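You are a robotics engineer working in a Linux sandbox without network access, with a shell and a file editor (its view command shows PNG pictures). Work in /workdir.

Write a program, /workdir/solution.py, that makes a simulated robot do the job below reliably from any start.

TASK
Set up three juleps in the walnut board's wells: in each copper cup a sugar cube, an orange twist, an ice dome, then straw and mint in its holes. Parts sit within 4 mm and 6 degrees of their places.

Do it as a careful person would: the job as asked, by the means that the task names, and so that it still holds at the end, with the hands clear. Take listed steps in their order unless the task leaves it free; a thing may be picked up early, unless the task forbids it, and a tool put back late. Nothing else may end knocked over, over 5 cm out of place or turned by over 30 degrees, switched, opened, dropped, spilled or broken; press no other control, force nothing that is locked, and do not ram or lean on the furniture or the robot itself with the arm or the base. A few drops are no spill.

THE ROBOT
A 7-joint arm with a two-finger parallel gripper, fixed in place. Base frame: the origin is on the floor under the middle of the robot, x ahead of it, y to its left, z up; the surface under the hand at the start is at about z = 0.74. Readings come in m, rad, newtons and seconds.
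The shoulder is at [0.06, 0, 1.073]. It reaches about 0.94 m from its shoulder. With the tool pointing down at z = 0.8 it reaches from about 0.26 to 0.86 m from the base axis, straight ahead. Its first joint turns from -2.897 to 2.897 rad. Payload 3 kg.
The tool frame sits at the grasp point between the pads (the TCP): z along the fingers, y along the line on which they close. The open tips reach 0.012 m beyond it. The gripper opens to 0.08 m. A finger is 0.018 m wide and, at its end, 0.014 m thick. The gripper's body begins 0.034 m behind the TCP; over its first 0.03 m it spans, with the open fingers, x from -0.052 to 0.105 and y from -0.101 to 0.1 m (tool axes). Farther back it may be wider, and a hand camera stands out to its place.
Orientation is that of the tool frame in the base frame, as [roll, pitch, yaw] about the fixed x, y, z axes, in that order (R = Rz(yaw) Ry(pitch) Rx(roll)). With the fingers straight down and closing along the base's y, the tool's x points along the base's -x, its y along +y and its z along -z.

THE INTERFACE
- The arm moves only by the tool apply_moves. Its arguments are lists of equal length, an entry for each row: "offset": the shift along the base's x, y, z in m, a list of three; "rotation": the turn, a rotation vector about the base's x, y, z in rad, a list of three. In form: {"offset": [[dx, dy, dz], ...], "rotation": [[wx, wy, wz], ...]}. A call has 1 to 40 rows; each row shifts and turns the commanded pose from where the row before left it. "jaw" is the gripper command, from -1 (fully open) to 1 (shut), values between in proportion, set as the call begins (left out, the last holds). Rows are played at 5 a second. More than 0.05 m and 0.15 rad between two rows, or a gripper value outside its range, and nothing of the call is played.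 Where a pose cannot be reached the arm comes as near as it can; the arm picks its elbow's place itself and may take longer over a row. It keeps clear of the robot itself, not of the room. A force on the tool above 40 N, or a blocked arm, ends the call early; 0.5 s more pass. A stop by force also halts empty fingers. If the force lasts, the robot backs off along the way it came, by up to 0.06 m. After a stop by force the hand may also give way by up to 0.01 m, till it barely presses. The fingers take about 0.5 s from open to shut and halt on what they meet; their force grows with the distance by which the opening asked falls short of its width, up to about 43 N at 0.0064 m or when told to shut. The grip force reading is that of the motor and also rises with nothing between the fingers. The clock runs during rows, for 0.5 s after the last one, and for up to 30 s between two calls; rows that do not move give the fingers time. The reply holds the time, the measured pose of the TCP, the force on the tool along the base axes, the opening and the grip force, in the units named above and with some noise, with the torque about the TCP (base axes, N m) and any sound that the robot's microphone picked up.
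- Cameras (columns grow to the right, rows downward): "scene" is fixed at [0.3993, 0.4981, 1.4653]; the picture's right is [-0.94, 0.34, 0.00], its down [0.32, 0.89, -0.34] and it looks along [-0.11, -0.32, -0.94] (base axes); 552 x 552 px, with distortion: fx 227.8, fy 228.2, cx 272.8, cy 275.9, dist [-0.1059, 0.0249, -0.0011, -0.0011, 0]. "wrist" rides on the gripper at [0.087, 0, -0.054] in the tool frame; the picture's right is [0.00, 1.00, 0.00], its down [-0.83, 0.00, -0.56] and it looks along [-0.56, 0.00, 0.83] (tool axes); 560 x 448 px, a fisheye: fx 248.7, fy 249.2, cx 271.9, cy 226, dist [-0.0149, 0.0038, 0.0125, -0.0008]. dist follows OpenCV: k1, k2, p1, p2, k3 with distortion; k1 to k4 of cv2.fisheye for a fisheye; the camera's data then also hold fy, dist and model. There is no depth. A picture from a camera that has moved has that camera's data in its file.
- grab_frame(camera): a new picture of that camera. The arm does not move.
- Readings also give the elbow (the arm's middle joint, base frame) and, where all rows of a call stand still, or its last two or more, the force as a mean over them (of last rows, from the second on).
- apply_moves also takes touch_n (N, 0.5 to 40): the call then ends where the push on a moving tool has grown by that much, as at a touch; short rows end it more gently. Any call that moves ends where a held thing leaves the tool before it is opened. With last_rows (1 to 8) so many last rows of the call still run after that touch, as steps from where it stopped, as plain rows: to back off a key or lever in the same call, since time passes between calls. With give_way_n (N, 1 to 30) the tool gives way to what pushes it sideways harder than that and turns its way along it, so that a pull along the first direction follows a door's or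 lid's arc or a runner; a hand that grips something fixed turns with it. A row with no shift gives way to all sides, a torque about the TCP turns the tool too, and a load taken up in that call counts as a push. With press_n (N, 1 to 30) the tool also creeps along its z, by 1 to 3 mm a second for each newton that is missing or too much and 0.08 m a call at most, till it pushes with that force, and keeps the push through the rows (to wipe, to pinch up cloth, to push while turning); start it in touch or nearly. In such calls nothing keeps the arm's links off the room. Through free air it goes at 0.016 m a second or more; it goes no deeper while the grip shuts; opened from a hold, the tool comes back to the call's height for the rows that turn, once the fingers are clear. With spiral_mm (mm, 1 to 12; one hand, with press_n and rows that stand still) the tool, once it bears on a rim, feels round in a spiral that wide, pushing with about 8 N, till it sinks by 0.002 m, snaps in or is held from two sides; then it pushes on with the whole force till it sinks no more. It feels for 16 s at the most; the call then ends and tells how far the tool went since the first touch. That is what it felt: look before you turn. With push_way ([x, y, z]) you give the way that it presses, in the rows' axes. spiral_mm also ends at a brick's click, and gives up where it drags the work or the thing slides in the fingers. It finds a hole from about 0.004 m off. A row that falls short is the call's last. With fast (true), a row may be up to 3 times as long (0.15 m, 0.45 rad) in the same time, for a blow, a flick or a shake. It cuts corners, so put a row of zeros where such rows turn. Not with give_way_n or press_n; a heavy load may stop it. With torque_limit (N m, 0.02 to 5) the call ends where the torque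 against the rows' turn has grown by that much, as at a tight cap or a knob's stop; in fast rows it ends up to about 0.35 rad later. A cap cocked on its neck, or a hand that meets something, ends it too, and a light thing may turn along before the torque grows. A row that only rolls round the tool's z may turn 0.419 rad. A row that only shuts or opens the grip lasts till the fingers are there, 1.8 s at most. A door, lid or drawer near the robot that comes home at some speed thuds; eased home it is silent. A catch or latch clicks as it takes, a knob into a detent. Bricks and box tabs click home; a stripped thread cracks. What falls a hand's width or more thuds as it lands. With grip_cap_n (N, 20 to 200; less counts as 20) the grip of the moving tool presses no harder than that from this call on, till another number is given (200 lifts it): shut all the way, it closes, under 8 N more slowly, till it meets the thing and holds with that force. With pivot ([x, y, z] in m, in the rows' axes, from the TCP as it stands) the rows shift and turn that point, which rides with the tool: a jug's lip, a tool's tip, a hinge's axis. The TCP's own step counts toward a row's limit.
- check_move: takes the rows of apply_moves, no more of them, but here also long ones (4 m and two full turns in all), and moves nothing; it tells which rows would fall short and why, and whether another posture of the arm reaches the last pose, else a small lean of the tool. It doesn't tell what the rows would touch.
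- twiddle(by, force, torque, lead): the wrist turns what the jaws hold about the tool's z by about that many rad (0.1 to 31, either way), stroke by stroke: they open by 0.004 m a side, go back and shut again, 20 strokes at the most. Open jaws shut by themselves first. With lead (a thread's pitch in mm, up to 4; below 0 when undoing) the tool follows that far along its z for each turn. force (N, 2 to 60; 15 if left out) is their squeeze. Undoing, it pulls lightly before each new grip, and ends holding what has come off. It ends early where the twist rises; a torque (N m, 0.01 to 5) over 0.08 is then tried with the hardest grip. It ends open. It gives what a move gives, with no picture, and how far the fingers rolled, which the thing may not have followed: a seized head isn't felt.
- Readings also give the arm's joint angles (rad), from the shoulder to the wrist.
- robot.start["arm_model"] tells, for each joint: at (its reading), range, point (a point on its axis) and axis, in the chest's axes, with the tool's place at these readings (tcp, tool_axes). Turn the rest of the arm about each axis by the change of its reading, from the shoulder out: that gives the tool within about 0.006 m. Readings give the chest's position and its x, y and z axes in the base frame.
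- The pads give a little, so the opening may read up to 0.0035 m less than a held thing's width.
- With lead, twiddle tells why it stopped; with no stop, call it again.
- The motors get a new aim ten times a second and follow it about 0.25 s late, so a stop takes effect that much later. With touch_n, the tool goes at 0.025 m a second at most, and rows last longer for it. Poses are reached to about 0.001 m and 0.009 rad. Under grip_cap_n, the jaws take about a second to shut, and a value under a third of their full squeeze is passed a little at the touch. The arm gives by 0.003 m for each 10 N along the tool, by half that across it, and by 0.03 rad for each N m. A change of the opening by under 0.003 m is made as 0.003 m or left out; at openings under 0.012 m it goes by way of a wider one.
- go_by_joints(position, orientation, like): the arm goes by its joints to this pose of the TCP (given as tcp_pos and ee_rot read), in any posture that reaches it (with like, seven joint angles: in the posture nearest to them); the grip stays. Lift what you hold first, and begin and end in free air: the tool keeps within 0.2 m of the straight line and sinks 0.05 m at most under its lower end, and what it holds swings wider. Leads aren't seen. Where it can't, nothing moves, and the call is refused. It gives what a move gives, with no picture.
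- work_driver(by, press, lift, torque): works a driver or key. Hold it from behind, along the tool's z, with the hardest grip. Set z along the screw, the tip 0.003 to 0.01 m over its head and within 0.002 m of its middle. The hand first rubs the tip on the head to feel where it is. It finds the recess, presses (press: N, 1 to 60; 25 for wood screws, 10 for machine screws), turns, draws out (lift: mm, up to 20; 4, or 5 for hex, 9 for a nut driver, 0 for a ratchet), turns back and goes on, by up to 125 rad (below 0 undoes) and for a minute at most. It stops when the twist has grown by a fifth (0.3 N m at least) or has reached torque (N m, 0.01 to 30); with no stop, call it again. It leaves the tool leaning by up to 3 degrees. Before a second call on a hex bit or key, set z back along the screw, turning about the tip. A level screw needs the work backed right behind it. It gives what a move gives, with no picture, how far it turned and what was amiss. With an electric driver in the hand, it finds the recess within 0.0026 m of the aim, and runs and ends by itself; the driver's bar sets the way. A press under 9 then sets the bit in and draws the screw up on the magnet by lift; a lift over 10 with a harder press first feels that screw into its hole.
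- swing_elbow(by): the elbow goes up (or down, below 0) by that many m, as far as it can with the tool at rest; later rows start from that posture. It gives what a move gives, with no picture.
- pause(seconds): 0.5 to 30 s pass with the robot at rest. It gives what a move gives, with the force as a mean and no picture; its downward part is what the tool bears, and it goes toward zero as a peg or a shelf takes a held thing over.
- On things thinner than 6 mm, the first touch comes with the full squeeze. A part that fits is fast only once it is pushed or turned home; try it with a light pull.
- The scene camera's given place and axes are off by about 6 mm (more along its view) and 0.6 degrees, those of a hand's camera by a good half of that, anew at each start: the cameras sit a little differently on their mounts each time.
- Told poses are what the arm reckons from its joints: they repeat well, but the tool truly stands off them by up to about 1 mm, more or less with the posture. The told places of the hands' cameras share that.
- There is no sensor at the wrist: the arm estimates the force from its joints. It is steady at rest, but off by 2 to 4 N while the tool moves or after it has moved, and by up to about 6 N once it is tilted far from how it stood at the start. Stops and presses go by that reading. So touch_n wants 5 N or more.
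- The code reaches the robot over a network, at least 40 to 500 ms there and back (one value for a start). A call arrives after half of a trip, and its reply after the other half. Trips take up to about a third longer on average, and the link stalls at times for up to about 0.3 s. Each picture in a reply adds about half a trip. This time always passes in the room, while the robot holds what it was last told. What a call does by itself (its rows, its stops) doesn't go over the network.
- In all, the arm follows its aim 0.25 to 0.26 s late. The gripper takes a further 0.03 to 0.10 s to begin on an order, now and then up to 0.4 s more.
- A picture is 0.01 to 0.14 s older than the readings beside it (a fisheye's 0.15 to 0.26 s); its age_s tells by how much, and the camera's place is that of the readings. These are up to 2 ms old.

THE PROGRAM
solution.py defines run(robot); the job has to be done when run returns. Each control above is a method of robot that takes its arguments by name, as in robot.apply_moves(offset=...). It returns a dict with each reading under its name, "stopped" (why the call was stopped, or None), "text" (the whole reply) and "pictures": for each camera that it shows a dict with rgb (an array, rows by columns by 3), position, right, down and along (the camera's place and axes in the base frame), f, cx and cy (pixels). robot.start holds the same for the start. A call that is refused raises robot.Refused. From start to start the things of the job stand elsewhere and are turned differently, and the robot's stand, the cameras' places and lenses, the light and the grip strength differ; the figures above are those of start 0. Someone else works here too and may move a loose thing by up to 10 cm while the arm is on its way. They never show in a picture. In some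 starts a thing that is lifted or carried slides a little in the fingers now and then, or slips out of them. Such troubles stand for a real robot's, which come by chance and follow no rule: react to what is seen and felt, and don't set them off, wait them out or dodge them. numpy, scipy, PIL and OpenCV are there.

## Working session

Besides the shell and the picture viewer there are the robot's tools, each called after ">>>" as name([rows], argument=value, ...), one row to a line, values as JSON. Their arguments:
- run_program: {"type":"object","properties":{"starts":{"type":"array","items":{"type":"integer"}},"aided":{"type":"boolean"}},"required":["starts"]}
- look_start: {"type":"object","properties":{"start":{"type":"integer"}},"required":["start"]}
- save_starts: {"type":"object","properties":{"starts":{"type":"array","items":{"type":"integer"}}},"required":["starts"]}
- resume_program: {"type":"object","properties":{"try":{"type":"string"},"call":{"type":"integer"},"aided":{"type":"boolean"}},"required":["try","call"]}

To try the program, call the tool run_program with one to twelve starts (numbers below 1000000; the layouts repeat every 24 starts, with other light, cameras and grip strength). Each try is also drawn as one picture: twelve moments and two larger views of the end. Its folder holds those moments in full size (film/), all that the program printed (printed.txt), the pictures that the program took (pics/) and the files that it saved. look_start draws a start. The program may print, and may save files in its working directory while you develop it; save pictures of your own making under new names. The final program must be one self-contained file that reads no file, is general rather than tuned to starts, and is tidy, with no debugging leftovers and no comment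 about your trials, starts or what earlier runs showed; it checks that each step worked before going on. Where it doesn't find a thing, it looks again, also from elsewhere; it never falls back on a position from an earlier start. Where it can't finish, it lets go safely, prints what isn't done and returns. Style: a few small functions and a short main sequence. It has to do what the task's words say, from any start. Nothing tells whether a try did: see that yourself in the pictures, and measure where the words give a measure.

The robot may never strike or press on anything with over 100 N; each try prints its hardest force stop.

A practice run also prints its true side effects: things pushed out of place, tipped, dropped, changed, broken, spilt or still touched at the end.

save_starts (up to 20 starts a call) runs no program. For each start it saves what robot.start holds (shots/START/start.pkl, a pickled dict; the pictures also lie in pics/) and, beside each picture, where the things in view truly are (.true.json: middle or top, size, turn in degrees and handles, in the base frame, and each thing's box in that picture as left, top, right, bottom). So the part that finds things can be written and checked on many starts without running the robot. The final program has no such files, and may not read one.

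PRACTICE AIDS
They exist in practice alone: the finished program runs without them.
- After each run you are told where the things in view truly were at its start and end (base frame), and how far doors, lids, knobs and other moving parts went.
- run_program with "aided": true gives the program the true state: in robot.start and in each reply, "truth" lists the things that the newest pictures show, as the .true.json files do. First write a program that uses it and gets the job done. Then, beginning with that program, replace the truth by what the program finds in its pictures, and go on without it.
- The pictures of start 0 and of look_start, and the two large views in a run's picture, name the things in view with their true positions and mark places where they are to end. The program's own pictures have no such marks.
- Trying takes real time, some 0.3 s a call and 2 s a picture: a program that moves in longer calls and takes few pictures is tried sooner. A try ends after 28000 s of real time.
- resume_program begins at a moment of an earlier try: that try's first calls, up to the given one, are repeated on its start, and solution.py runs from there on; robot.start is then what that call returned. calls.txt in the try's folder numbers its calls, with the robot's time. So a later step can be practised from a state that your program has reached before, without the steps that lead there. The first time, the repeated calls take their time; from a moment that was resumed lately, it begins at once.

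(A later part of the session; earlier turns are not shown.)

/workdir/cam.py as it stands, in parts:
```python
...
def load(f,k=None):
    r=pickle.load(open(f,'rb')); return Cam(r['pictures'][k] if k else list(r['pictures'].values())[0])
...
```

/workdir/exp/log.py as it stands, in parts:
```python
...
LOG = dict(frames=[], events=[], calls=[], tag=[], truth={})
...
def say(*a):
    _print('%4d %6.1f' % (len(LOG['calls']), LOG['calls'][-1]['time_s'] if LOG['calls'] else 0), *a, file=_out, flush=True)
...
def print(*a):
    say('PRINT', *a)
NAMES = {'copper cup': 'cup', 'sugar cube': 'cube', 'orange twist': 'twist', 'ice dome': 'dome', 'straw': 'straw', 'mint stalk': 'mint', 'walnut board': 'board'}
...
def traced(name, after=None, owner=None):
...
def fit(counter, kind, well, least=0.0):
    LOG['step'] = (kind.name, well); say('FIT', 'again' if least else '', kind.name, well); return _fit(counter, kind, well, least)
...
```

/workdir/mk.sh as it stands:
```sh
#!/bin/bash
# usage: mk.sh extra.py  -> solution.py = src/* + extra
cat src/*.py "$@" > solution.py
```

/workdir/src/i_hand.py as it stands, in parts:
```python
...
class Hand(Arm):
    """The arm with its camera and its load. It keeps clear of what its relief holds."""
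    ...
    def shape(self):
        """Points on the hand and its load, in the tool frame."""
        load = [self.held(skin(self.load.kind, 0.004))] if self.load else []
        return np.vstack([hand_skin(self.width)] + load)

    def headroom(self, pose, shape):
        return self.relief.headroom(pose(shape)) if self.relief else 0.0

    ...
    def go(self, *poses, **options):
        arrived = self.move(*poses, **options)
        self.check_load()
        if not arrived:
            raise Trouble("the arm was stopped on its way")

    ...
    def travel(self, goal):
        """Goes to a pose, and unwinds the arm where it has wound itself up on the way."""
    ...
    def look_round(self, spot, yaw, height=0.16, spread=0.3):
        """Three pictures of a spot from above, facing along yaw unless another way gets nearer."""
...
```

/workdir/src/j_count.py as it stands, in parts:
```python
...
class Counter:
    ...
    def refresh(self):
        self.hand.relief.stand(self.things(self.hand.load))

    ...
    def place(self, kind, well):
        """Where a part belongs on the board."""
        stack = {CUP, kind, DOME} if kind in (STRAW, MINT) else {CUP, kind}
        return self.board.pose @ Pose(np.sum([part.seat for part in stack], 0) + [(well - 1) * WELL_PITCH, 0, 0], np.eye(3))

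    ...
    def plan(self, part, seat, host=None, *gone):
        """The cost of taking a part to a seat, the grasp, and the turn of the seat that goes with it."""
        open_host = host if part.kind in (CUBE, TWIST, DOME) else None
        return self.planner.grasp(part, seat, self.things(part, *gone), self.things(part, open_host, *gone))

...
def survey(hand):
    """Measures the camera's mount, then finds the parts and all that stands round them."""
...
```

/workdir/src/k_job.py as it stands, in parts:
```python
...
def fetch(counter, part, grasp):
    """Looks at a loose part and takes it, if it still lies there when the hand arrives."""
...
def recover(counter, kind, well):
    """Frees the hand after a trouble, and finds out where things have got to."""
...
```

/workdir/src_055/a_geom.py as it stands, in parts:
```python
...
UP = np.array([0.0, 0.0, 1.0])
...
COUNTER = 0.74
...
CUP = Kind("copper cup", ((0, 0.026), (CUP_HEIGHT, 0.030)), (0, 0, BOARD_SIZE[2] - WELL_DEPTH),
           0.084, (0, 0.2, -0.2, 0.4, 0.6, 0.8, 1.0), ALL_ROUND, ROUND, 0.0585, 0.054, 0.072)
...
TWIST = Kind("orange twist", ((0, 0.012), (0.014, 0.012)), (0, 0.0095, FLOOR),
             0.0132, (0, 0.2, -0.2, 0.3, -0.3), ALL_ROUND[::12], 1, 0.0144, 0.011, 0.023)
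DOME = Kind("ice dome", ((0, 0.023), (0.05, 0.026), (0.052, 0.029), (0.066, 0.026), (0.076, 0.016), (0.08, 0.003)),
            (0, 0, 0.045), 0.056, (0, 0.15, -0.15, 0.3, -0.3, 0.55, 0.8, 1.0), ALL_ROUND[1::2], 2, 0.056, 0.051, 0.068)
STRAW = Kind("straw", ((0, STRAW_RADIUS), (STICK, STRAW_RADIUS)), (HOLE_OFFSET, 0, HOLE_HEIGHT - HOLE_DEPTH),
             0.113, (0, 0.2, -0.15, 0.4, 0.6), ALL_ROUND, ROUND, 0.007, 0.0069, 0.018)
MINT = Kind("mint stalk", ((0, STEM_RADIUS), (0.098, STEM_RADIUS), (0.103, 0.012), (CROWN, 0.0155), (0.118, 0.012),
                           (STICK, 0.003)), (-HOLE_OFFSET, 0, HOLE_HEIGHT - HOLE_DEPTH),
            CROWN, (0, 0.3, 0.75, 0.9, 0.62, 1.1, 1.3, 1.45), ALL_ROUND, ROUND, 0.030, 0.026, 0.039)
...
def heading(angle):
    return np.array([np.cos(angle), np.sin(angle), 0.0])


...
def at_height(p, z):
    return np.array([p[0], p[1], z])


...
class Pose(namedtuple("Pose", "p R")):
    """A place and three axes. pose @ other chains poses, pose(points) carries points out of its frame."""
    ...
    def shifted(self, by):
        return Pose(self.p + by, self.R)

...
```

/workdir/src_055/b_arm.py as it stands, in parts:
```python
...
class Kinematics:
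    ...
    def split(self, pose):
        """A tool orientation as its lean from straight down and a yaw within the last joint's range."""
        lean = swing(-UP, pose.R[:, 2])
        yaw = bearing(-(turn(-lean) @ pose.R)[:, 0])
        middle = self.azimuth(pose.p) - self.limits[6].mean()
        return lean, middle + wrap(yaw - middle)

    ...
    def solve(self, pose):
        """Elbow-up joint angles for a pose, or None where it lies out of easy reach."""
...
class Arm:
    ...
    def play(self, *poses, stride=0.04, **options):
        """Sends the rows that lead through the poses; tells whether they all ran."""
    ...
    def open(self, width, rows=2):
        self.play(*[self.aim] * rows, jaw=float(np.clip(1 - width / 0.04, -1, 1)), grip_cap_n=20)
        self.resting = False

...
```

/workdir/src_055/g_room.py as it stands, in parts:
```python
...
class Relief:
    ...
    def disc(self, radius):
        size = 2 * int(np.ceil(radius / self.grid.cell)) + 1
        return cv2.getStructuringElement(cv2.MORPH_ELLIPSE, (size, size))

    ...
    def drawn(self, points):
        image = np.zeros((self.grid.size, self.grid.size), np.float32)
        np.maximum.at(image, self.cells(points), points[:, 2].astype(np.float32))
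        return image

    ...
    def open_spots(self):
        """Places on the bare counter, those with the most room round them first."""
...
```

```bash
cd /workdir && cat t130.py; ls exp; cat exp/c1.py; cat src/g_room.py
```

```text
from dev import *
ims=[]
for name in ('047_start142','051_start119','052_start111','043_start107'):
    r=Run(name); best=[]
    for i,f in enumerate(r.F):
        if 'file' not in f or f['load']: continue
        for t in f['truth']:
            if 'cup' in t['name'] and 70<t['tilt']<110:
                best.append((np.linalg.norm(np.array(f['cam']['position'])-t['centre']),i,t))
    seen=[]
    for d,i,t in sorted(best,key=lambda b:b[0]):
        if sum(np.linalg.norm(np.array(t['centre'])-s)<0.01 for s in seen)>=2: continue
        p=r.pic(r.F[i]); x,y=p.pixels(np.array(t["centre"])).astype(int)
        if not (60<x<500 and 40<y<330): continue
        seen.append(np.array(t["centre"]))
        pad=cv2.copyMakeBorder(p.rgb,100,100,100,100,0); 
        ims.append(label(cv2.resize(pad[y:y+200,x:x+200],(300,300)),'%s %d d%.2f'%(name[-3:],i,d))); print(name,i,r.F[i]['tag'],t)
save('a.png',tile(ims,4))
c1.py
common.py
d1.py
d2.py
e1.py
e2.py
e3.py
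e4.py
e5.py
e6.py
e7.py
h.py
l1.py
l2.py
l3.py
log.py
m1.py
m2.py
m3.py
m4.py
m5.py
m6.py
p1.py
r1.py
s1.py
s2.py
s3.py
s4.py
s5.py
spiral.py
sv.py
x.py

ERR = [np.zeros(3)]
_fw = fit_well
def fit_well(pic, seat):
    return _fw(pic, seat).shifted(ERR[0][0] * unit(at_height(pic.tool.R[:, 0], 0)) + ERR[0][1] * pic.tool.R[:, 1])
def board_now(counter):
    t = [t for t in LOG['T'] if 'board' in t['name']]
    return t and ((np.array(t[0]['centre']) - counter.board.foot)[:2] * 1e3, t[0]['yaw'])
def _run(robot):
    hand = Hand(robot); counter = survey(hand); rng = np.random.default_rng(int(counter.far * 1e5) % 1000); w = 1
    fit(counter, CUP, w); say('BOARD', board_now(counter))
    for tilt, ex in ((0, 0.0015), (0.4, 0), (0, -0.0015), (0.6, 0), (0.4, 0.001), (-0.2, 0), (0.8, 0), (0, 0)):
        part, seat = counter.placed[w].get(CUP), counter.seat(CUP, w)
        if not part: break
        ERR[0] = np.array([ex, 0, 0]); say('TRY', tilt, ex)
        try:
            grasp = counter.choose([(part.pose @ grasp_on(CUP, tilt, yaw), rng.uniform(0, 0.5)) for yaw in ALL_ROUND], part)[1]
            if not grasp: continue
            approach(hand, part, grasp); take(counter, part, grasp); lift(hand)
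            deliver(counter, part, Pose(seat.p, part.pose.R))
        except Trouble as t:
            print(t); recover(counter, CUP, w)
        ERR[0] = np.zeros(3)
        fit(counter, CUP, w); say('BOARD', board_now(counter))
    for kind in (DOME, STRAW, MINT): fit(counter, kind, w)
    for k in range(7):
        part, seat = counter.placed[w].get(MINT), counter.seat(MINT, w)
        if not part: break
        say('SPOIL')
        try:
            a = rng.choice([-1, 1]) * np.pi / 4 + rng.choice([0, 0, np.pi / 2, -np.pi / 2])
            grasp = counter.choose(grasps_from_above(part, seat), part)[1]
            approach(hand, part, grasp); take(counter, part, grasp)
            wall = -seat.R @ heading(a) * 1.3
            lean = hung(MINT, part.pose, seat.p - 0.002 * wall, seat(HOLE_DEPTH * UP) + HOLE_PLAY * wall).pose
            hand.go(hand.aim.shifted(0.003 * UP), (lean @ hand.held.inverse()).shifted(0.003 * UP), stride=0.004)
            hand.release()
        except Trouble as t:
            print(t); recover(counter, MINT, w)
        fit(counter, MINT, w)


# ------------------------------------------------------------------ what stands on the counter

class Pair:
    """The heights that two pictures, taken side by side from one level, show by stereo."""
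    CELL, LEVEL, RANGE = 0.0013, COUNTER - 0.012, 128

    def __init__(self, a, b):
        self.lens, base = a.place, apart(a.place, b.place)
        along = heading(bearing(b.place - a.place))
        self.axes = self.CELL * np.array([np.cross(UP, along), along])
        self.corner = at_height(a.place, self.LEVEL) - np.array([277, 231 + self.RANGE]) @ self.axes
        rows, columns = np.indices((554, 540 + self.RANGE), np.int16)
        plane = np.dstack([rows, columns]) @ np.float32(self.axes) + np.float32(self.corner)
        spots = [picture.pixels(plane) for picture in (a, b)]
        lift = np.uint8(np.clip(110 * np.sqrt(np.arange(256) / 50), 0, 255))
        left, right = (lift[picture.at(picture.rgb, at)] for picture, at in zip((a, b), spots))
        matcher = cv2.StereoSGBM_create(0, self.RANGE, 5, P1=300, P2=2400, disp12MaxDiff=1, uniquenessRatio=10,
                                        speckleWindowSize=60, speckleRange=2, mode=cv2.STEREO_SGBM_MODE_SGBM_3WAY)
        shift = np.float32(matcher.compute(left, right)) / 16
        free = [cv2.erode(p.at(p.free, at), np.ones((7, 7))) > 0 for p, at in zip((a, b), spots)]
        known = (shift > 0) & free[0] & free[1][rows, np.clip(columns - np.int16(shift), 0, columns)]
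        points = plane + (np.float32(self.lens) - plane) * (shift / (float(base / self.CELL) + shift))[..., None]
        self.rise = np.float16(np.where(known, points[..., 2] - COUNTER, np.nan))
        raised = points[..., 2] > COUNTER + 0.012
        self.points = thinned(np.vstack([points[::2, ::2][(known & raised)[::2, ::2]],
                                         points[::12, ::12][(known & ~raised)[::12, ::12]]]), 0.003)

    def gap(self, points):
        """How far below the points the surface is seen, along the lines of sight; nan where unknown."""
        spot = self.lens + (points - self.lens) * ((self.LEVEL - self.lens[2]) / (points[:, 2:] - self.lens[2]))
        cells = np.round(self.axes @ (spot - self.corner).T / self.CELL ** 2)
        return points[:, 2] - COUNTER - ndimage.map_coordinates(np.float32(self.rise), cells, order=0, cval=np.nan)


def surfaces(pictures):
    """Points on the counter and on what stands there, where the stereo pairs of a row of pictures agree."""
    pairs = [Pair(a, b) for a, b in zip(pictures, pictures[1:])
             if 0.03 < apart(a.place, b.place) < 0.12 and abs(a.place[2] - b.place[2]) < 0.004]
    kept = []
    for points in np.array_split(thinned(np.vstack([pair.points for pair in pairs]), 0.003), 8):
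        gaps = np.array([pair.gap(points) for pair in pairs])
        agree, through = (np.abs(gaps) < 0.005).sum(0), (gaps > 0.012).sum(0)
        kept.append(points[(agree >= 3) & (agree > 0.8 * through)])
    return np.vstack(kept)


def plain_marble(pictures, middle):
    """A map of where the counter shows bright and without colour."""
    return blend(pictures, (ramp(p.light, -0.75, -0.45) * ramp(np.hypot(p.red, p.blue), 0.2, 0.12) for p in pictures),
                 Grid(middle, Relief.REACH, 0.004).points(COUNTER))


def hand_skin(width):
    """Points on the fingers, the gripper's body, the camera and the wrist, in the tool frame."""
    boxes = [([-0.021, -0.102, -0.044], [0.021, 0.102, -0.034], 0.005),
             ([-0.032, -0.104, -0.1], [0.032, 0.104, -0.042], 0.006),
             ([-0.052, -0.021, -0.085], [0.11, 0.021, -0.041], 0.006)]
    for side in (-1, 1):
        for back, front, thick in ((0.002, FINGERTIP, 0.015), (-0.01, 0.002, 0.02), (-0.034, -0.01, 0.026)):
            boxes.append(([-PAD[0], side * width / 2, back], [PAD[0], side * (width / 2 + thick), front], 0.004))
    wrist = [radius * circle(40) - back * UP for back, radius in zip(np.arange(0.1, 0.3, 0.01), [0.047] * 5 + [0.062] * 15)]
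    return np.vstack([box_skin(*box) for box in boxes] + wrist)


def tray_rim(parts, margin, height):
    """Points on the rim of the low tray in which these parts lie."""
    if len(parts) < 2:
        return np.zeros((0, 3))
    middle, size, angle = cv2.minAreaRect(np.float32([part.foot[:2] for part in parts]))
    half = np.r_[np.divide(size, 2) + margin, 0.0]
    points = box_skin(-half, half, 0.0015)
    points = points[(np.abs(points) > half - 0.005)[:, :2].any(1)]
    return Pose(at_height(middle, COUNTER + height), turn(np.radians(angle) * UP))(points)


class Relief:
    """The height of everything on the counter, to keep the hand and its load clear of it."""
    REACH = 0.8
    MARGINS = (0.0, 0.003, 0.006, 0.010, 0.016)
    FINES = (12.0, 3.0, 1.2, 0.5, 0.2)

    def __init__(self, points, plain, parts, middle, far):
        self.grid = Grid(middle, self.REACH, 0.002)
        self.counter = cv2.morphologyEx(self.drawn(points), cv2.MORPH_CLOSE, self.disc(0.02)) > 0
        self.counter &= cv2.resize(plain, self.counter.shape) > 0.5
        own = cv2.dilate(self.drawn(np.vstack([part.pose(skin(part.kind)) for part in parts])), self.disc(0.011))
        small, domes = ([part for part in parts if part.kind in kinds] for kinds in ((CUBE, TWIST), (DOME,)))
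        self.dish_rim = self.drawn(tray_rim(small, 0.028, 0.009))
        self.rims = np.maximum(self.dish_rim, self.drawn(tray_rim(domes, 0.039, 0.012)))
        dish = cv2.dilate(self.drawn(np.reshape([part.pose(0.025 * UP) for part in small], (-1, 3))), self.disc(0.05))
        self.taken = (dish > 0) | (own > COUNTER + 0.06)
        points = points[points[:, 2] > np.maximum(np.maximum(own + 0.015, dish), COUNTER + 0.018)[self.cells(points)]]
        area = self.patch_area(points)
        cards = points[((points - middle) @ far > 0.15) & (points[:, 2] > COUNTER + 0.045) & (area > 0.002)][::3]
        self.fixed = cv2.dilate(self.drawn(points[area > 0.00012]), np.ones((2, 2)))
        self.fixed = np.clip(cv2.medianBlur(self.fixed, 5), self.fixed - 0.005, self.fixed)
        for rise in np.arange(0, 0.22, 0.005):  # the tops of the leaning cards lie too near the camera for stereo
            higher = cards + rise * (UP + np.tan(np.radians(30)) * far)
            self.fixed = np.maximum(self.fixed, cv2.dilate(self.drawn(higher[higher[:, 2] < 1.01]), np.ones((2, 2))))
        block = [part.pose(0.036 * UP) for part in parts if part.kind in (STRAW, MINT) and part.way[2] > 0.99]
        self.fixed = np.maximum(self.fixed, cv2.dilate(self.drawn(np.reshape(block, (-1, 3))), self.disc(0.012)))
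        self.stand(parts)

    def patch_area(self, points):
        """The area of the connected patch that each point belongs to. Tiny patches are noise."""
        patches = cv2.morphologyEx(np.uint8(self.drawn(points) > 0), cv2.MORPH_CLOSE, np.ones((3, 3)))
        labels = cv2.connectedComponents(patches)[1]
        return np.bincount(labels.ravel())[labels[self.cells(points)]] * self.grid.cell ** 2

    def disc(self, radius):
        size = 2 * int(np.ceil(radius / self.grid.cell)) + 1
        return cv2.getStructuringElement(cv2.MORPH_ELLIPSE, (size, size))

    def cells(self, points):
        cells = np.clip(np.round(self.grid.cells(points)).astype(int), 0, self.grid.size - 1)
        return cells[..., 1], cells[..., 0]

    def drawn(self, points):
        image = np.zeros((self.grid.size, self.grid.size), np.float32)
        np.maximum.at(image, self.cells(points), points[:, 2].astype(np.float32))
        return image

    def stand(self, parts):
        """Takes these parts as standing among the fixed things."""
        heights = np.maximum(self.fixed, self.drawn(np.vstack([part.pose(skin(part.kind)) for part in parts])))
        self.ceilings = [cv2.dilate(heights, self.disc(margin)) + margin for margin in self.MARGINS]
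        return self

    def fine(self, points):
        """A cost that grows as the points come near to anything, or to what stands above them."""
        if points[:, 2].min() < COUNTER + 0.001:
            return np.inf
        cells = self.cells(points)
        depths = [(ceiling[cells] - points[:, 2]).max() for ceiling in self.ceilings]
        return (sum(fine * (0.3 + 0.7 * ramp(depth, 0, 0.015)) for fine, depth in zip(self.FINES, depths) if depth > 0)
                + 2 * ramp((self.rims[cells] - points[:, 2]).max(), 0.002, 0.006))

    def fouls(self, points):
        """The share of the points that lie inside something."""
        return np.mean(np.maximum(self.ceilings[0], self.rims)[self.cells(points)] > points[:, 2])

    def open_spots(self):
        """Places on the bare counter, those with the most room round them first."""
        def room(blocked):
            return cv2.distanceTransform(np.uint8(~blocked), cv2.DIST_L2, 5) * self.grid.cell

        level = np.minimum(room(~self.counter), room(self.taken | (self.ceilings[0] > 0)))
        return self.grid.peaks(np.minimum(level, 0.09) + 0.2 * np.minimum(room(self.ceilings[0] > COUNTER + 0.04), 0.2)
                               + 0.01 * level, 0.06, 0.02, COUNTER, most=60)

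    def headroom(self, points):
        """How far the points have to be raised to pass over everything."""
        return (np.maximum(self.ceilings[-1][self.cells(points)], COUNTER + 0.03) - points[:, 2]).max()
```

```bash
cd /workdir && cat >> exp/log.py <<'E'
traced('dome_offset', lambda r, *a: say('   dome off', r[:2] * 1e3))
traced('slide_of', lambda r, *a: abs(r) > 0.0008 and say('   slide %.1f' % (r * 1e3)))
traced('pinch_leaves', lambda r, h, *a: say('   leaves', r, '%.1f %.1f' % (h.width * 1e3, h.squeeze)), Hand)
E
cat > exp/k1.py <<'E'

MISS = [None]
_fi = feel_in
def feel_in(hand, seat, depth):
    if MISS[0] is not None and hand.load.kind is STRAW:
        seat, MISS[0] = seat.shifted(MISS[0]), None
        hand.go(hand.aim.shifted(at_height(seat.p - (hand.pose @ hand.held).p, 0)))
    return _fi(hand, seat, depth)
def dropped(counter, kind, rng):
    hand = counter.hand; say('DROP', kind.name); LOG['step'] = ('drop ' + kind.name, 0)
    seat = counter.place(kind, 0)
    plans = [(*counter.plan(part, seat, None), part) for part in counter.loose if part.kind is kind]
    cost, grasp, spin, part = min(plans, key=lambda o: o[0])
    if not grasp: return
    fetch(counter, part, grasp)
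    spots = [s for s in hand.relief.open_spots()[:14] if hand.joints.solve(Pose(s + 0.25 * UP, hand.aim.R)) is not None]
    spot = spots[rng.integers(min(len(spots), 5))]
    pose = Pose(spot + UP * (0.09 if kind is CUP else 0.125) - hand.aim.R @ hand.held.p, hand.aim.R)
    pose = pose.shifted(UP * max(hand.headroom(pose, hand.shape()), 0))
    hand.travel(pose)
    hand.load = None; counter.loose.remove(part)
    d = heading(rng.uniform(0, 6.28))
    hand.play(pose.shifted(-0.03 * d + 0.005 * UP))
    hand.play(pose.shifted(0.03 * d + 0.005 * UP), jaw=-1.0, stride=0.03)
    hand.robot.pause(seconds=4)
    before = [np.array(t['centre']) for f in LOG['frames'][:-1] for t in f['truth'] if NAMES[kind.name] in t['name'] and not f['load']]
    LOG['tag'].append('wide'); hand.open(0.06); hand.look_round(spot, hand.joints.split(hand.aim)[1], 0.28); LOG['tag'].pop()
    new = [t for f in LOG['frames'][-3:] for t in f['truth'] if NAMES[kind.name] in t['name'] and 'block' not in t['name'] and min(np.linalg.norm(b - t['centre']) for b in before) > 0.004]
    say('FELL', spot * 1e3, new[-1:])
    at = np.array(new[-1]['centre']) if new else spot
    if kind in (CUP, DOME):
        hand.relief.fixed = np.maximum(hand.relief.fixed, cv2.dilate(hand.relief.drawn(at[None] + 0.03 * UP), hand.relief.disc(0.04)))
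    counter.refresh()
    LOG['tag'].append('near'); hand.look_round(at_height(at, COUNTER + 0.02), hand.joints.split(hand.aim)[1], 0.18); LOG['tag'].pop()
    LOG['events'].append(('fell', len(LOG['frames']), kind.name, spot, new[-1:]))
def _run(robot):
    hand = Hand(robot); counter = survey(hand); rng = np.random.default_rng(int(counter.far * 1e5) % 1000); w = 2
    fit(counter, CUP, w); fit(counter, DOME, w)
    MISS[0] = 0.0035 * heading(rng.uniform(0, 6.28)); say('MISS', MISS[0] @ counter.board.pose.R * 1e3)
    fit(counter, STRAW, w); fit(counter, MINT, w)
    for kind in (STRAW, TWIST, DOME, CUP, DOME, STRAW, CUP):
        try: dropped(counter, kind, rng)
        except Trouble as t:
            print(t); recover(counter, kind, 0)
E
./mk.sh exp/log.py exp/k1.py && python3 -c "import solution"
```

```text
(no output)
```

>>> run_program(starts=[108,112,75,119,21,73], aided=true)

```text
start 108: the program ran to its end; ended at 1377 s after 894 calls; force stops 0; side effects: jl cup1 on the floor; picture: runs/056_start108/film.png
truly, at the start (base frame, m): walnut serving board middle [0.369, 0.46, 0.751], turned -48.0 degrees; copper julep cup middle [0.191, 0.61, 0.787], turned -102.0 degrees; white sugar cube middle [0.509, 0.341, 0.751], turned -45.0 degrees; orange twist middle [0.541, 0.309, 0.751], turned -51.0 degrees; crushed ice dome middle [0.404, 0.636, 0.784], turned -51.0 degrees; black paper straw middle [0.657, 0.493, 0.808], turned -48.0 degrees; mint stalk middle [0.461, 0.72, 0.749], turned 40.0 degrees; copper julep cup middle [0.271, 0.686, 0.787], turned 142.0 degrees; white sugar cube middle [0.542, 0.375, 0.751], turned -38.0 degrees; orange twist middle [0.574, 0.342, 0.751], turned -45.0 degrees; crushed ice dome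 middle [0.46, 0.568, 0.784], turned -51.0 degrees; black paper straw middle [0.69, 0.456, 0.808], turned -48.0 degrees; mint stalk middle [0.379, 0.28, 0.749], turned -123.0 degrees; copper julep cup middle [0.346, 0.784, 0.787], turned 22.0 degrees; white sugar cube middle [0.575, 0.408, 0.751], turned -31.0 degrees; orange twist middle [0.607, 0.375, 0.751], turned -39.0 degrees
truly, at the end (base frame, m): walnut serving board middle [0.369, 0.46, 0.751], turned -48.0 degrees; copper julep cup middle [0.427, 0.396, 0.799], turned 135.0 degrees; crushed ice dome middle [0.736, 0.078, 0.772], turned -20.0 degrees; black paper straw middle [0.435, 0.385, 0.881], turned -84.0 degrees; mint stalk middle [0.473, 0.783, 0.749], turned -124.0 degrees; white sugar cube middle [0.542, 0.375, 0.751], turned -38.0 degrees; orange twist middle [0.153, 0.354, 0.747], turned -156.0 degrees; crushed ice dome middle [0.247, 0.34, 0.767], turned -87.0 degrees; black paper straw middle [-0.032, 0.629, 0.743], turned -45.0 degrees; mint stalk middle [0.42, 0.402, 0.881], turned 175.0 degrees; copper julep cup middle [0.065, 0.579, 0.768], turned 29.0 degrees; white sugar cube middle [0.575, 0.408, 0.751], turned -31.0 degrees; orange twist middle [0.607, 0.375, 0.751], turned -39.0 degrees; crushed ice dome middle [0.427, 0.395, 0.837], turned -48.0 degrees; black paper straw middle [0.533, 0.12, 0.743], turned -119.0 degrees; mint stalk middle [0.617, 0.562, 0.749], turned 66.0 degrees

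start 112: the program ran to its end; ended at 1430 s after 945 calls; force stops 0; side effects: none; picture: runs/056_start112/film.png
truly, at the start (base frame, m): walnut serving board middle [0.459, 0.295, 0.751], turned 13.0 degrees; copper julep cup middle [0.539, 0.426, 0.787], turned 93.0 degrees; white sugar cube middle [0.428, 0.16, 0.751], turned -123.0 degrees; orange twist middle [0.404, 0.121, 0.751], turned -129.0 degrees; crushed ice dome middle [0.68, 0.373, 0.784], turned -90.0 degrees; black paper straw middle [0.766, 0.111, 0.808], turned -88.0 degrees; mint stalk middle [0.397, -0.01, 0.749], turned -106.0 degrees; copper julep cup middle [0.417, 0.438, 0.787], turned 51.0 degrees; white sugar cube middle [0.468, 0.134, 0.751], turned -116.0 degrees; orange twist middle [0.443, 0.096, 0.751], turned -123.0 degrees; crushed ice dome middle [0.68, 0.285, 0.784], turned -90.0 degrees; black paper straw middle [0.768, 0.061, 0.808], turned -88.0 degrees; mint stalk middle [0.788, 0.221, 0.763], turned -3.0 degrees; copper julep cup middle [0.665, 0.492, 0.787], turned -36.0 degrees; white sugar cube middle [0.508, 0.109, 0.751], turned -109.0 degrees; orange twist middle [0.483, 0.07, 0.751], turned -117.0 degrees
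truly, at the end (base frame, m): walnut serving board middle [0.459, 0.295, 0.751], turned 13.0 degrees; white sugar cube middle [0.428, 0.16, 0.751], turned -123.0 degrees; orange twist middle [0.404, 0.121, 0.751], turned -129.0 degrees; crushed ice dome middle [0.373, 0.275, 0.837], turned -168.0 degrees; black paper straw middle [0.637, -0.023, 0.743], turned -84.0 degrees; mint stalk middle [0.397, -0.01, 0.749], turned -106.0 degrees; copper julep cup middle [0.373, 0.275, 0.799], turned -116.0 degrees; white sugar cube middle [0.468, 0.134, 0.751], turned -116.0 degrees; orange twist middle [0.389, -0.06, 0.747], turned -122.0 degrees; black paper straw middle [0.774, 0.066, 0.808], turned -84.0 degrees; mint stalk middle [0.82, 0.129, 0.798], turned 155.0 degrees; copper julep cup middle [0.591, 0.306, 0.789], turned -76.0 degrees; crushed ice dome middle [0.765, 0.327, 0.767], turned -95.0 degrees; black paper straw middle [0.361, 0.273, 0.881], turned 48.0 degrees; mint stalk middle [0.388, 0.28, 0.881], turned -78.0 degrees; ice pan middle [0.68, 0.285, 0.745], turned -90.0 degrees

start 75: the program ran to its end; ended at 1349 s after 908 calls; force stops 0; side effects: jl ice1 on the floor; picture: runs/056_start75/film.png
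truly, at the start (base frame, m): walnut serving board middle [0.522, 0.43, 0.751], turned -46.0 degrees; copper julep cup middle [0.37, 0.58, 0.787], turned 157.0 degrees; white sugar cube middle [0.646, 0.272, 0.751], turned -49.0 degrees; orange twist middle [0.677, 0.237, 0.751], turned -55.0 degrees; crushed ice dome middle [0.53, 0.579, 0.784], turned -43.0 degrees; black paper straw middle [0.812, 0.428, 0.808], turned -51.0 degrees; mint stalk middle [0.684, 0.58, 0.749], turned -104.0 degrees; copper julep cup middle [0.382, 0.378, 0.787], turned -136.0 degrees; white sugar cube middle [0.682, 0.303, 0.751], turned -42.0 degrees; orange twist middle [0.712, 0.268, 0.751], turned -49.0 degrees; crushed ice dome middle [0.594, 0.519, 0.784], turned -43.0 degrees; black paper straw middle [0.844, 0.389, 0.808], turned -51.0 degrees; mint stalk middle [0.487, 0.282, 0.749], turned 0.0 degrees; copper julep cup middle [0.474, 0.717, 0.787], turned -16.0 degrees; white sugar cube middle [0.717, 0.334, 0.751], turned -35.0 degrees; orange twist middle [0.748, 0.299, 0.751], turned -43.0 degrees
truly, at the end (base frame, m): walnut serving board middle [0.522, 0.43, 0.751], turned -46.0 degrees; copper julep cup middle [0.558, 0.1, 0.787], turned 157.0 degrees; orange twist middle [0.677, 0.237, 0.751], turned -55.0 degrees; crushed ice dome middle [0.583, 0.367, 0.837], turned -45.0 degrees; black paper straw middle [0.648, 0.307, 0.758], turned -137.0 degrees; mint stalk middle [0.691, 0.051, 0.749], turned -31.0 degrees; copper julep cup middle [0.583, 0.367, 0.799], turned 179.0 degrees; white sugar cube middle [0.682, 0.303, 0.751], turned -42.0 degrees; orange twist middle [0.206, 0.339, 0.747], turned 138.0 degrees; black paper straw middle [0.592, 0.358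, 0.881], turned -117.0 degrees; mint stalk middle [0.576, 0.374, 0.881], turned 60.0 degrees; copper julep cup middle [0.474, 0.717, 0.787], turned -16.0 degrees; white sugar cube middle [0.717, 0.334, 0.751], turned -35.0 degrees; orange twist middle [0.748, 0.299, 0.751], turned -43.0 degrees; crushed ice dome middle [0.312, 0.396, 0.767], turned 28.0 degrees; black paper straw middle [0.355, 0.293, 0.743], turned 57.0 degrees
CRASH

start 119: the program ran to its end; ended at 1083 s after 729 calls; force stops 0; side effects: none; picture: runs/056_start119/film.png
truly, at the start (base frame, m): walnut serving board middle [0.429, 0.045, 0.751], turned -178.0 degrees; copper julep cup middle [0.458, 0.179, 0.787], turned -110.0 degrees; white sugar cube middle [0.557, -0.11, 0.751], turned -97.0 degrees; orange twist middle [0.551, -0.156, 0.751], turned -103.0 degrees; crushed ice dome middle [0.682, 0.176, 0.784], turned -93.0 degrees; black paper straw middle [0.765, -0.117, 0.808], turned -89.0 degrees; mint stalk middle [0.786, 0.133, 0.749], turned -153.0 degrees; copper julep cup middle [0.567, 0.297, 0.787], turned -145.0 degrees; white sugar cube middle [0.603, -0.116, 0.751], turned -90.0 degrees; orange twist middle [0.598, -0.161, 0.751], turned -97.0 degrees; crushed ice dome middle [0.678, 0.088, 0.784], turned -93.0 degrees; black paper straw middle [0.765, -0.167, 0.808], turned -89.0 degrees; mint stalk middle [0.503, -0.1, 0.758], turned -103.0 degrees; copper julep cup middle [0.743, 0.298, 0.787], turned -98.0 degrees; white sugar cube middle [0.65, -0.122, 0.751], turned -83.0 degrees; orange twist middle [0.644, -0.167, 0.751], turned -91.0 degrees
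truly, at the end (base frame, m): walnut serving board middle [0.429, 0.045, 0.751], turned -178.0 degrees; copper julep cup middle [0.341, 0.042, 0.799], turned 27.0 degrees; white sugar cube middle [0.557, -0.11, 0.751], turned -97.0 degrees; orange twist middle [0.551, -0.156, 0.751], turned -103.0 degrees; crushed ice dome middle [0.428, -0.5, 0.767], turned -93.0 degrees; black paper straw middle [0.765, -0.117, 0.808], turned -89.0 degrees; mint stalk middle [0.786, 0.133, 0.749], turned -153.0 degrees; copper julep cup middle [0.398, -0.171, 0.768], turned -164.0 degrees; white sugar cube middle [0.604, -0.116, 0.751], turned -90.0 degrees; orange twist middle [0.422, -0.265, 0.747], turned -96.0 degrees; crushed ice dome middle [0.678, 0.088, 0.784], turned -93.0 degrees; black paper straw middle [0.766, -0.167, 0.808], turned -99.0 degrees; mint stalk middle [0.356, 0.042, 0.881], turned -90.0 degrees; copper julep cup middle [0.743, 0.298, 0.787], turned -98.0 degrees; white sugar cube middle [0.65, -0.122, 0.751], turned -83.0 degrees; orange twist middle [0.645, -0.167, 0.751], turned -91.0 degrees
CRASH

start 21: the program ran to its end; ended at 1020 s after 625 calls; force stops 0; side effects: none; picture: runs/056_start21/film.png
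truly, at the start (base frame, m): walnut serving board middle [0.242, 0.483, 0.751], turned -136.0 degrees; copper julep cup middle [0.075, 0.714, 0.787], turned -167.0 degrees; white sugar cube middle [0.382, 0.447, 0.751], turned -38.0 degrees; orange twist middle [0.419, 0.419, 0.751], turned -44.0 degrees; crushed ice dome middle [0.296, 0.766, 0.784], turned -52.0 degrees; black paper straw middle [0.523, 0.614, 0.808], turned -45.0 degrees; mint stalk middle [0.569, 0.483, 0.749], turned 124.0 degrees; copper julep cup middle [0.144, 0.612, 0.787], turned -55.0 degrees; white sugar cube middle [0.411, 0.484, 0.751], turned -31.0 degrees; orange twist middle [0.447, 0.456, 0.751], turned -38.0 degrees; crushed ice dome middle [0.35, 0.697, 0.784], turned -52.0 degrees; black paper straw middle [0.558, 0.579, 0.808], turned -45.0 degrees; mint stalk middle [0.255, 0.667, 0.749], turned -152.0 degrees; copper julep cup middle [0.226, 0.823, 0.787], turned 46.0 degrees; white sugar cube middle [0.44, 0.521, 0.751], turned -24.0 degrees; orange twist middle [0.476, 0.493, 0.751], turned -32.0 degrees
truly, at the end (base frame, m): walnut serving board middle [0.242, 0.483, 0.751], turned -137.0 degrees; copper julep cup middle [0.178, 0.424, 0.799], turned -19.0 degrees; white sugar cube middle [0.382, 0.447, 0.751], turned -38.0 degrees; orange twist middle [0.419, 0.419, 0.751], turned -44.0 degrees; crushed ice dome middle [0.301, 0.736, 0.771], turned 46.0 degrees; mint stalk middle [0.54, 0.478, 0.749], turned 111.0 degrees; copper julep cup middle [0.008, 0.628, 0.768], turned -115.0 degrees; white sugar cube middle [0.411, 0.484, 0.751], turned -31.0 degrees; orange twist middle [0.278, 0.418, 0.747], turned -36.0 degrees; crushed ice dome middle [0.383, 0.286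, 0.767], turned -12.0 degrees; black paper straw middle [0.558, 0.579, 0.808], turned -45.0 degrees; mint stalk middle [0.255, 0.667, 0.749], turned -152.0 degrees; copper julep cup middle [0.226, 0.823, 0.787], turned 46.0 degrees; white sugar cube middle [0.44, 0.521, 0.751], turned -24.0 degrees; orange twist middle [0.476, 0.493, 0.751], turned -32.0 degrees; crushed ice dome middle [0.178, 0.423, 0.837], turned -137.0 degrees
CRASH

start 73: the program ran to its end; ended at 1368 s after 830 calls; force stops 1, the hardest at 40 N; side effects: none; picture: runs/056_start73/film.png
truly, at the start (base frame, m): walnut serving board middle [0.346, 0.516, 0.751], turned -45.0 degrees; copper julep cup middle [0.128, 0.607, 0.787], turned -133.0 degrees; white sugar cube middle [0.483, 0.354, 0.751], turned -38.0 degrees; orange twist middle [0.52, 0.326, 0.751], turned -44.0 degrees; crushed ice dome middle [0.327, 0.692, 0.784], turned -46.0 degrees; black paper straw middle [0.593, 0.544, 0.808], turned -45.0 degrees; mint stalk middle [0.361, 0.283, 0.749], turned -71.0 degrees; copper julep cup middle [0.327, 0.833, 0.787], turned -37.0 degrees; white sugar cube middle [0.512, 0.391, 0.751], turned -31.0 degrees; orange twist middle [0.548, 0.363, 0.751], turned -38.0 degrees; crushed ice dome middle [0.389, 0.629, 0.784], turned -46.0 degrees; black paper straw middle [0.629, 0.508, 0.808], turned -45.0 degrees; mint stalk middle [0.27, 0.414, 0.749], turned -160.0 degrees; copper julep cup middle [0.433, 0.734, 0.787], turned 125.0 degrees; white sugar cube middle [0.541, 0.428, 0.751], turned -24.0 degrees; orange twist middle [0.577, 0.4, 0.751], turned -32.0 degrees
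truly, at the end (base frame, m): walnut serving board middle [0.346, 0.516, 0.751], turned -45.0 degrees; copper julep cup middle [0.407, 0.454, 0.799], turned 137.0 degrees; white sugar cube middle [0.485, 0.355, 0.751], turned -37.0 degrees; orange twist middle [0.354, 0.37, 0.747], turned -45.0 degrees; crushed ice dome middle [0.157, 0.374, 0.78], turned -46.0 degrees; black paper straw middle [0.416, 0.445, 0.882], turned -80.0 degrees; mint stalk middle [0.4, 0.462, 0.881], turned 174.0 degrees; copper julep cup middle [0.331, 0.834, 0.787], turned -39.0 degrees; white sugar cube middle [0.513, 0.392, 0.751], turned -30.0 degrees; orange twist middle [0.55, 0.365, 0.751], turned -38.0 degrees; crushed ice dome middle [0.407, 0.454, 0.837], turned -45.0 degrees; black paper straw middle [0.626, 0.497, 0.809], turned -40.0 degrees; mint stalk middle [0.27, 0.414, 0.749], turned -160.0 degrees; copper julep cup middle [0.251, 0.825, 0.767], turned 159.0 degrees; white sugar cube middle [0.542, 0.43, 0.751], turned -23.0 degrees; orange twist middle [0.578, 0.402, 0.751], turned -30.0 degrees
```

```bash
cd /workdir; ./sm.sh 056; for s in 75 119 21; do grep -A14 Traceback runs/056_start$s/log.txt | tail -5; done; grep -h FELL runs/056*/log.txt | cut -c1-220
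```

```text
== 056_start108 894 calls 1226 s
   cup2 @76 100:trouble: cup isn't where i (1.3 0 0)
   dome2 @144 (183.8 3 0 X)
   straw2 @180 c (1.2 0 0)
   stalk2 @255 284:trouble: fingers missed mi 298:trouble: mint isn't where  327:trouble: fingers missed mi 341:trouble: mint isn't where  laid (5.0 0 8 X) (3.4 0 7 X) (2.3 0 4)
== 056_start112 943 calls 1290 s
   straw2 @172 c*4 (442.9 0 0 X)
   stalk2 @298 laid 350:trouble: mint isn't where  (317.7 0 83 X)*3 904:straw isn't where it was
== 056_start119 729 calls 992 s
   dome2 @138 (344.1 85 0 X)
   straw2 @180 c (470.4 0 0 X)
   stalk2 @321 laid (1.8 0 5) (2.7 0 6) (2.7 0 3) 598:fingers missed straw 727:dome slipped from fingers CRASH*2
== 056_start21 625 calls 927 s
   dome2 @129 (329.0 84 0 X)
   straw2 @165 c (0.9 0 0)
   stalk2 @240 288:trouble: arm couldn't get  312:trouble: mint isn't where  (279.3 0 83 X)*2 623:dome slipped from fingers CRASH*2
== 056_start73 830 calls 1171 s
   dome2 @123 139:trouble: dome slipped from (1.2 0 0)
   straw2 @188 c (3.1 0 0)
   stalk2 @269 301:trouble: fingers missed mi 315:trouble: mint isn't where  355:trouble: fingers missed mi 369:trouble: mint isn't where  (3.3 0 5) (0.4 0 3) 574:straw isn't where it was 679:cup isn't where it was
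== 056_start75 908 calls 1224 s
   straw2 @162 286:trouble: fingers missed st c*4 (144.5 0 100 X) 469:trouble: straw didn't arri (1.1 0 0)
   stalk2 @565 laid (4.9 0 3 X) (2.3 0 3) CRASH
    cost, grasp, spin, part = min(plans, key=lambda o: o[0])
                              ~~~^^^^^^^^^^^^^^^^^^^^^^^^^^^
ValueError: min() iterable argument is empty

 908 1348.8 END real 1224
  File "solution.py", line 2473, in recover
    if part.kind is kind and apart(spot, counter.seat(kind, well).p) < 0.03:
                                         ~~~~~~~~~~~~^^^^^^^^^^^^
  File "solution.py", line 1822, in seat
    if host.kind is DOME:
  File "solution.py", line 2473, in recover
    if part.kind is kind and apart(spot, counter.seat(kind, well).p) < 0.03:
                                         ~~~~~~~~~~~~^^^^^^^^^^^^
  File "solution.py", line 1822, in seat
    if host.kind is DOME:
 654 1047.2 FELL [470.3 129.6 740. ] []
 689 1093.7 FELL [226.3 335.6 740. ] [{'name': 'orange twist', 'centre': [0.2, 0.346, 0.747], 'size': [0.024, 0.016, 0.014], 'yaw': -46.0, 'tilt': 0, 'foot_top_z': [0.74, 0.754]}]
 726 1141.5 FELL [220.3 361.6 740. ] [{'name': 'crushed ice dome', 'centre': [0.247, 0.34, 0.767], 'size': [0.058, 0.058, 0.08], 'yaw': -87.0, 'tilt': 81, 'foot_top_z': [0.72, 0.814]}]
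 764 1202.3 FELL [116.3 501.6 740. ] [{'name': 'copper julep cup', 'centre': [0.065, 0.579, 0.768], 'size': [0.06, 0.06, 0.095], 'yaw': 29.0, 'tilt': 87, 'foot_top_z': [0.731, 0.804]}]
 803 1254.9 FELL [754.3   5.6 740. ] [{'name': 'crushed ice dome', 'centre': [0.736, 0.078, 0.772], 'size': [0.058, 0.058, 0.08], 'yaw': -20.0, 'tilt': 85, 'foot_top_z': [0.727, 0.816]}]
 852 1318.5 FELL [ -9.7 663.6 740. ] [{'name': 'black paper straw', 'centre': [-0.032, 0.629, 0.743], 'size': [0.007, 0.007, 0.125], 'yaw': -45.0, 'tilt': 90, 'foot_top_z': [0.74, 0.747]}]
 888 1365.6 FELL [-73.7 723.6 740. ] [{'name': 'copper julep cup', 'centre': [-1.026, 1.119, 0.028], 'size': [0.06, 0.06, 0.095], 'yaw': -124.0, 'tilt': 87, 'foot_top_z': [-0.017, 0.072]}]
 738 1151.3 FELL [617.2  28.7 740. ] [{'name': 'black paper straw', 'centre': [0.685, 0.036, 0.77], 'size': [0.007, 0.007, 0.125], 'yaw': -98.0, 'tilt': 64, 'foot_top_z': [0.739, 0.802]}]
 773 1197.9 FELL [373.2 -79.3 740. ] [{'name': 'orange twist', 'centre': [0.389, -0.06, 0.747], 'size': [0.024, 0.016, 0.014], 'yaw': -122.0, 'tilt': 0, 'foot_top_z': [0.74, 0.754]}]
 808 1245.5 FELL [617.2  28.7 740. ] [{'name': 'crushed ice dome', 'centre': [0.574, -0.007, 0.767], 'size': [0.058, 0.058, 0.08], 'yaw': 158.0, 'tilt': 81, 'foot_top_z': [0.728, 0.806]}]
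 843 1293.3 FELL [ 509.2 -245.3  740. ] [{'name': 'copper julep cup', 'centre': [0.534, -0.248, 0.791], 'size': [0.06, 0.06, 0.095], 'yaw': 94.0, 'tilt': 0, 'foot_top_z': [0.744, 0.839]}]
 882 1348.6 FELL [771.2 326.7 740. ] []
 937 1423.9 FELL [623.2 328.7 740. ] [{'name': 'copper julep cup', 'centre': [0.591, 0.306, 0.789], 'size': [0.06, 0.06, 0.095], 'yaw': -76.0, 'tilt': 83, 'foot_top_z': [0.741, 0.836]}]
 630  948.2 FELL [ 397.6 -247.9  740. ] [{'name': 'orange twist', 'centre': [0.422, -0.265, 0.747], 'size': [0.024, 0.016, 0.014], 'yaw': -96.0, 'tilt': 0, 'foot_top_z': [0.74, 0.754]}]
 668 1000.8 FELL [ 489.6 -445.9  740. ] [{'name': 'crushed ice dome', 'centre': [0.428, -0.5, 0.767], 'size': [0.058, 0.058, 0.08], 'yaw': -93.0, 'tilt': 81, 'foot_top_z': [0.72, 0.814]}]
 703 1050.3 FELL [ 397.6 -247.9  740. ] [{'name': 'copper julep cup', 'centre': [0.398, -0.171, 0.768], 'size': [0.06, 0.06, 0.095], 'yaw': -164.0, 'tilt': 87, 'foot_top_z': [0.727, 0.808]}]
 486  816.5 FELL [352.1 236.9 740. ] []
 521  868.4 FELL [292.1 394.9 740. ] [{'name': 'orange twist', 'centre': [0.278, 0.418, 0.747], 'size': [0.024, 0.016, 0.014], 'yaw': -36.0, 'tilt': 0, 'foot_top_z': [0.74, 0.754]}]
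 559  924.0 FELL [352.1 236.9 740. ] [{'name': 'crushed ice dome', 'centre': [0.383, 0.286, 0.767], 'size': [0.058, 0.058, 0.08], 'yaw': -12.0, 'tilt': 81, 'foot_top_z': [0.722, 0.812]}]
 597  976.9 FELL [ 26.1 602.9 740. ] [{'name': 'copper julep cup', 'centre': [0.008, 0.628, 0.768], 'size': [0.06, 0.06, 0.095], 'yaw': -115.0, 'tilt': 87, 'foot_top_z': [0.731, 0.804]}]
 609 1015.5 FELL [352.5 347.2 740. ] [{'name': 'orange twist', 'centre': [0.354, 0.37, 0.747], 'size': [0.024, 0.016, 0.014], 'yaw': -45.0, 'tilt': 0, 'foot_top_z': [0.74, 0.754]}]
 646 1075.7 FELL [172.5 383.2 740. ] [{'name': 'crushed ice dome', 'centre': [0.157, 0.374, 0.78], 'size': [0.058, 0.058, 0.08], 'yaw': -46.0, 'tilt': 0, 'foot_top_z': [0.74, 0.82]}]
 712 1180.6 FELL [ 92.5 485.2 740. ] []
 779 1279.2 FELL [-31.5 613.2 740. ] []
 820 1348.9 FELL [206.5 703.2 740. ] [{'name': 'copper julep cup', 'centre': [0.251, 0.825, 0.767], 'size': [0.06, 0.06, 0.095], 'yaw': 159.0, 'tilt': 87, 'foot_top_z': [0.723, 0.812]}]
 748 1115.3 FELL [392.  250.9 740. ] []
 786 1172.2 FELL [252.  408.9 740. ] [{'name': 'orange twist', 'centre': [0.266, 0.391, 0.747], 'size': [0.024, 0.016, 0.014], 'yaw': -48.0, 'tilt': 0, 'foot_top_z': [0.74, 0.754]}]
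 824 1226.8 FELL [392.  250.9 740. ] [{'name': 'crushed ice dome', 'centre': [0.388, -0.334, 0.027], 'size': [0.058, 0.058, 0.08], 'yaw': -47.0, 'tilt': 81, 'foot_top_z': [-0.008, 0.062]}]
 864 1285.5 FELL [534.  108.9 740. ] [{'name': 'copper julep cup', 'centre': [0.558, 0.1, 0.787], 'size': [0.06, 0.06, 0.095], 'yaw': 157.0, 'tilt': 0, 'foot_top_z': [0.74, 0.835]}]
 902 1342.1 FELL [252.  408.9 740. ] []
```

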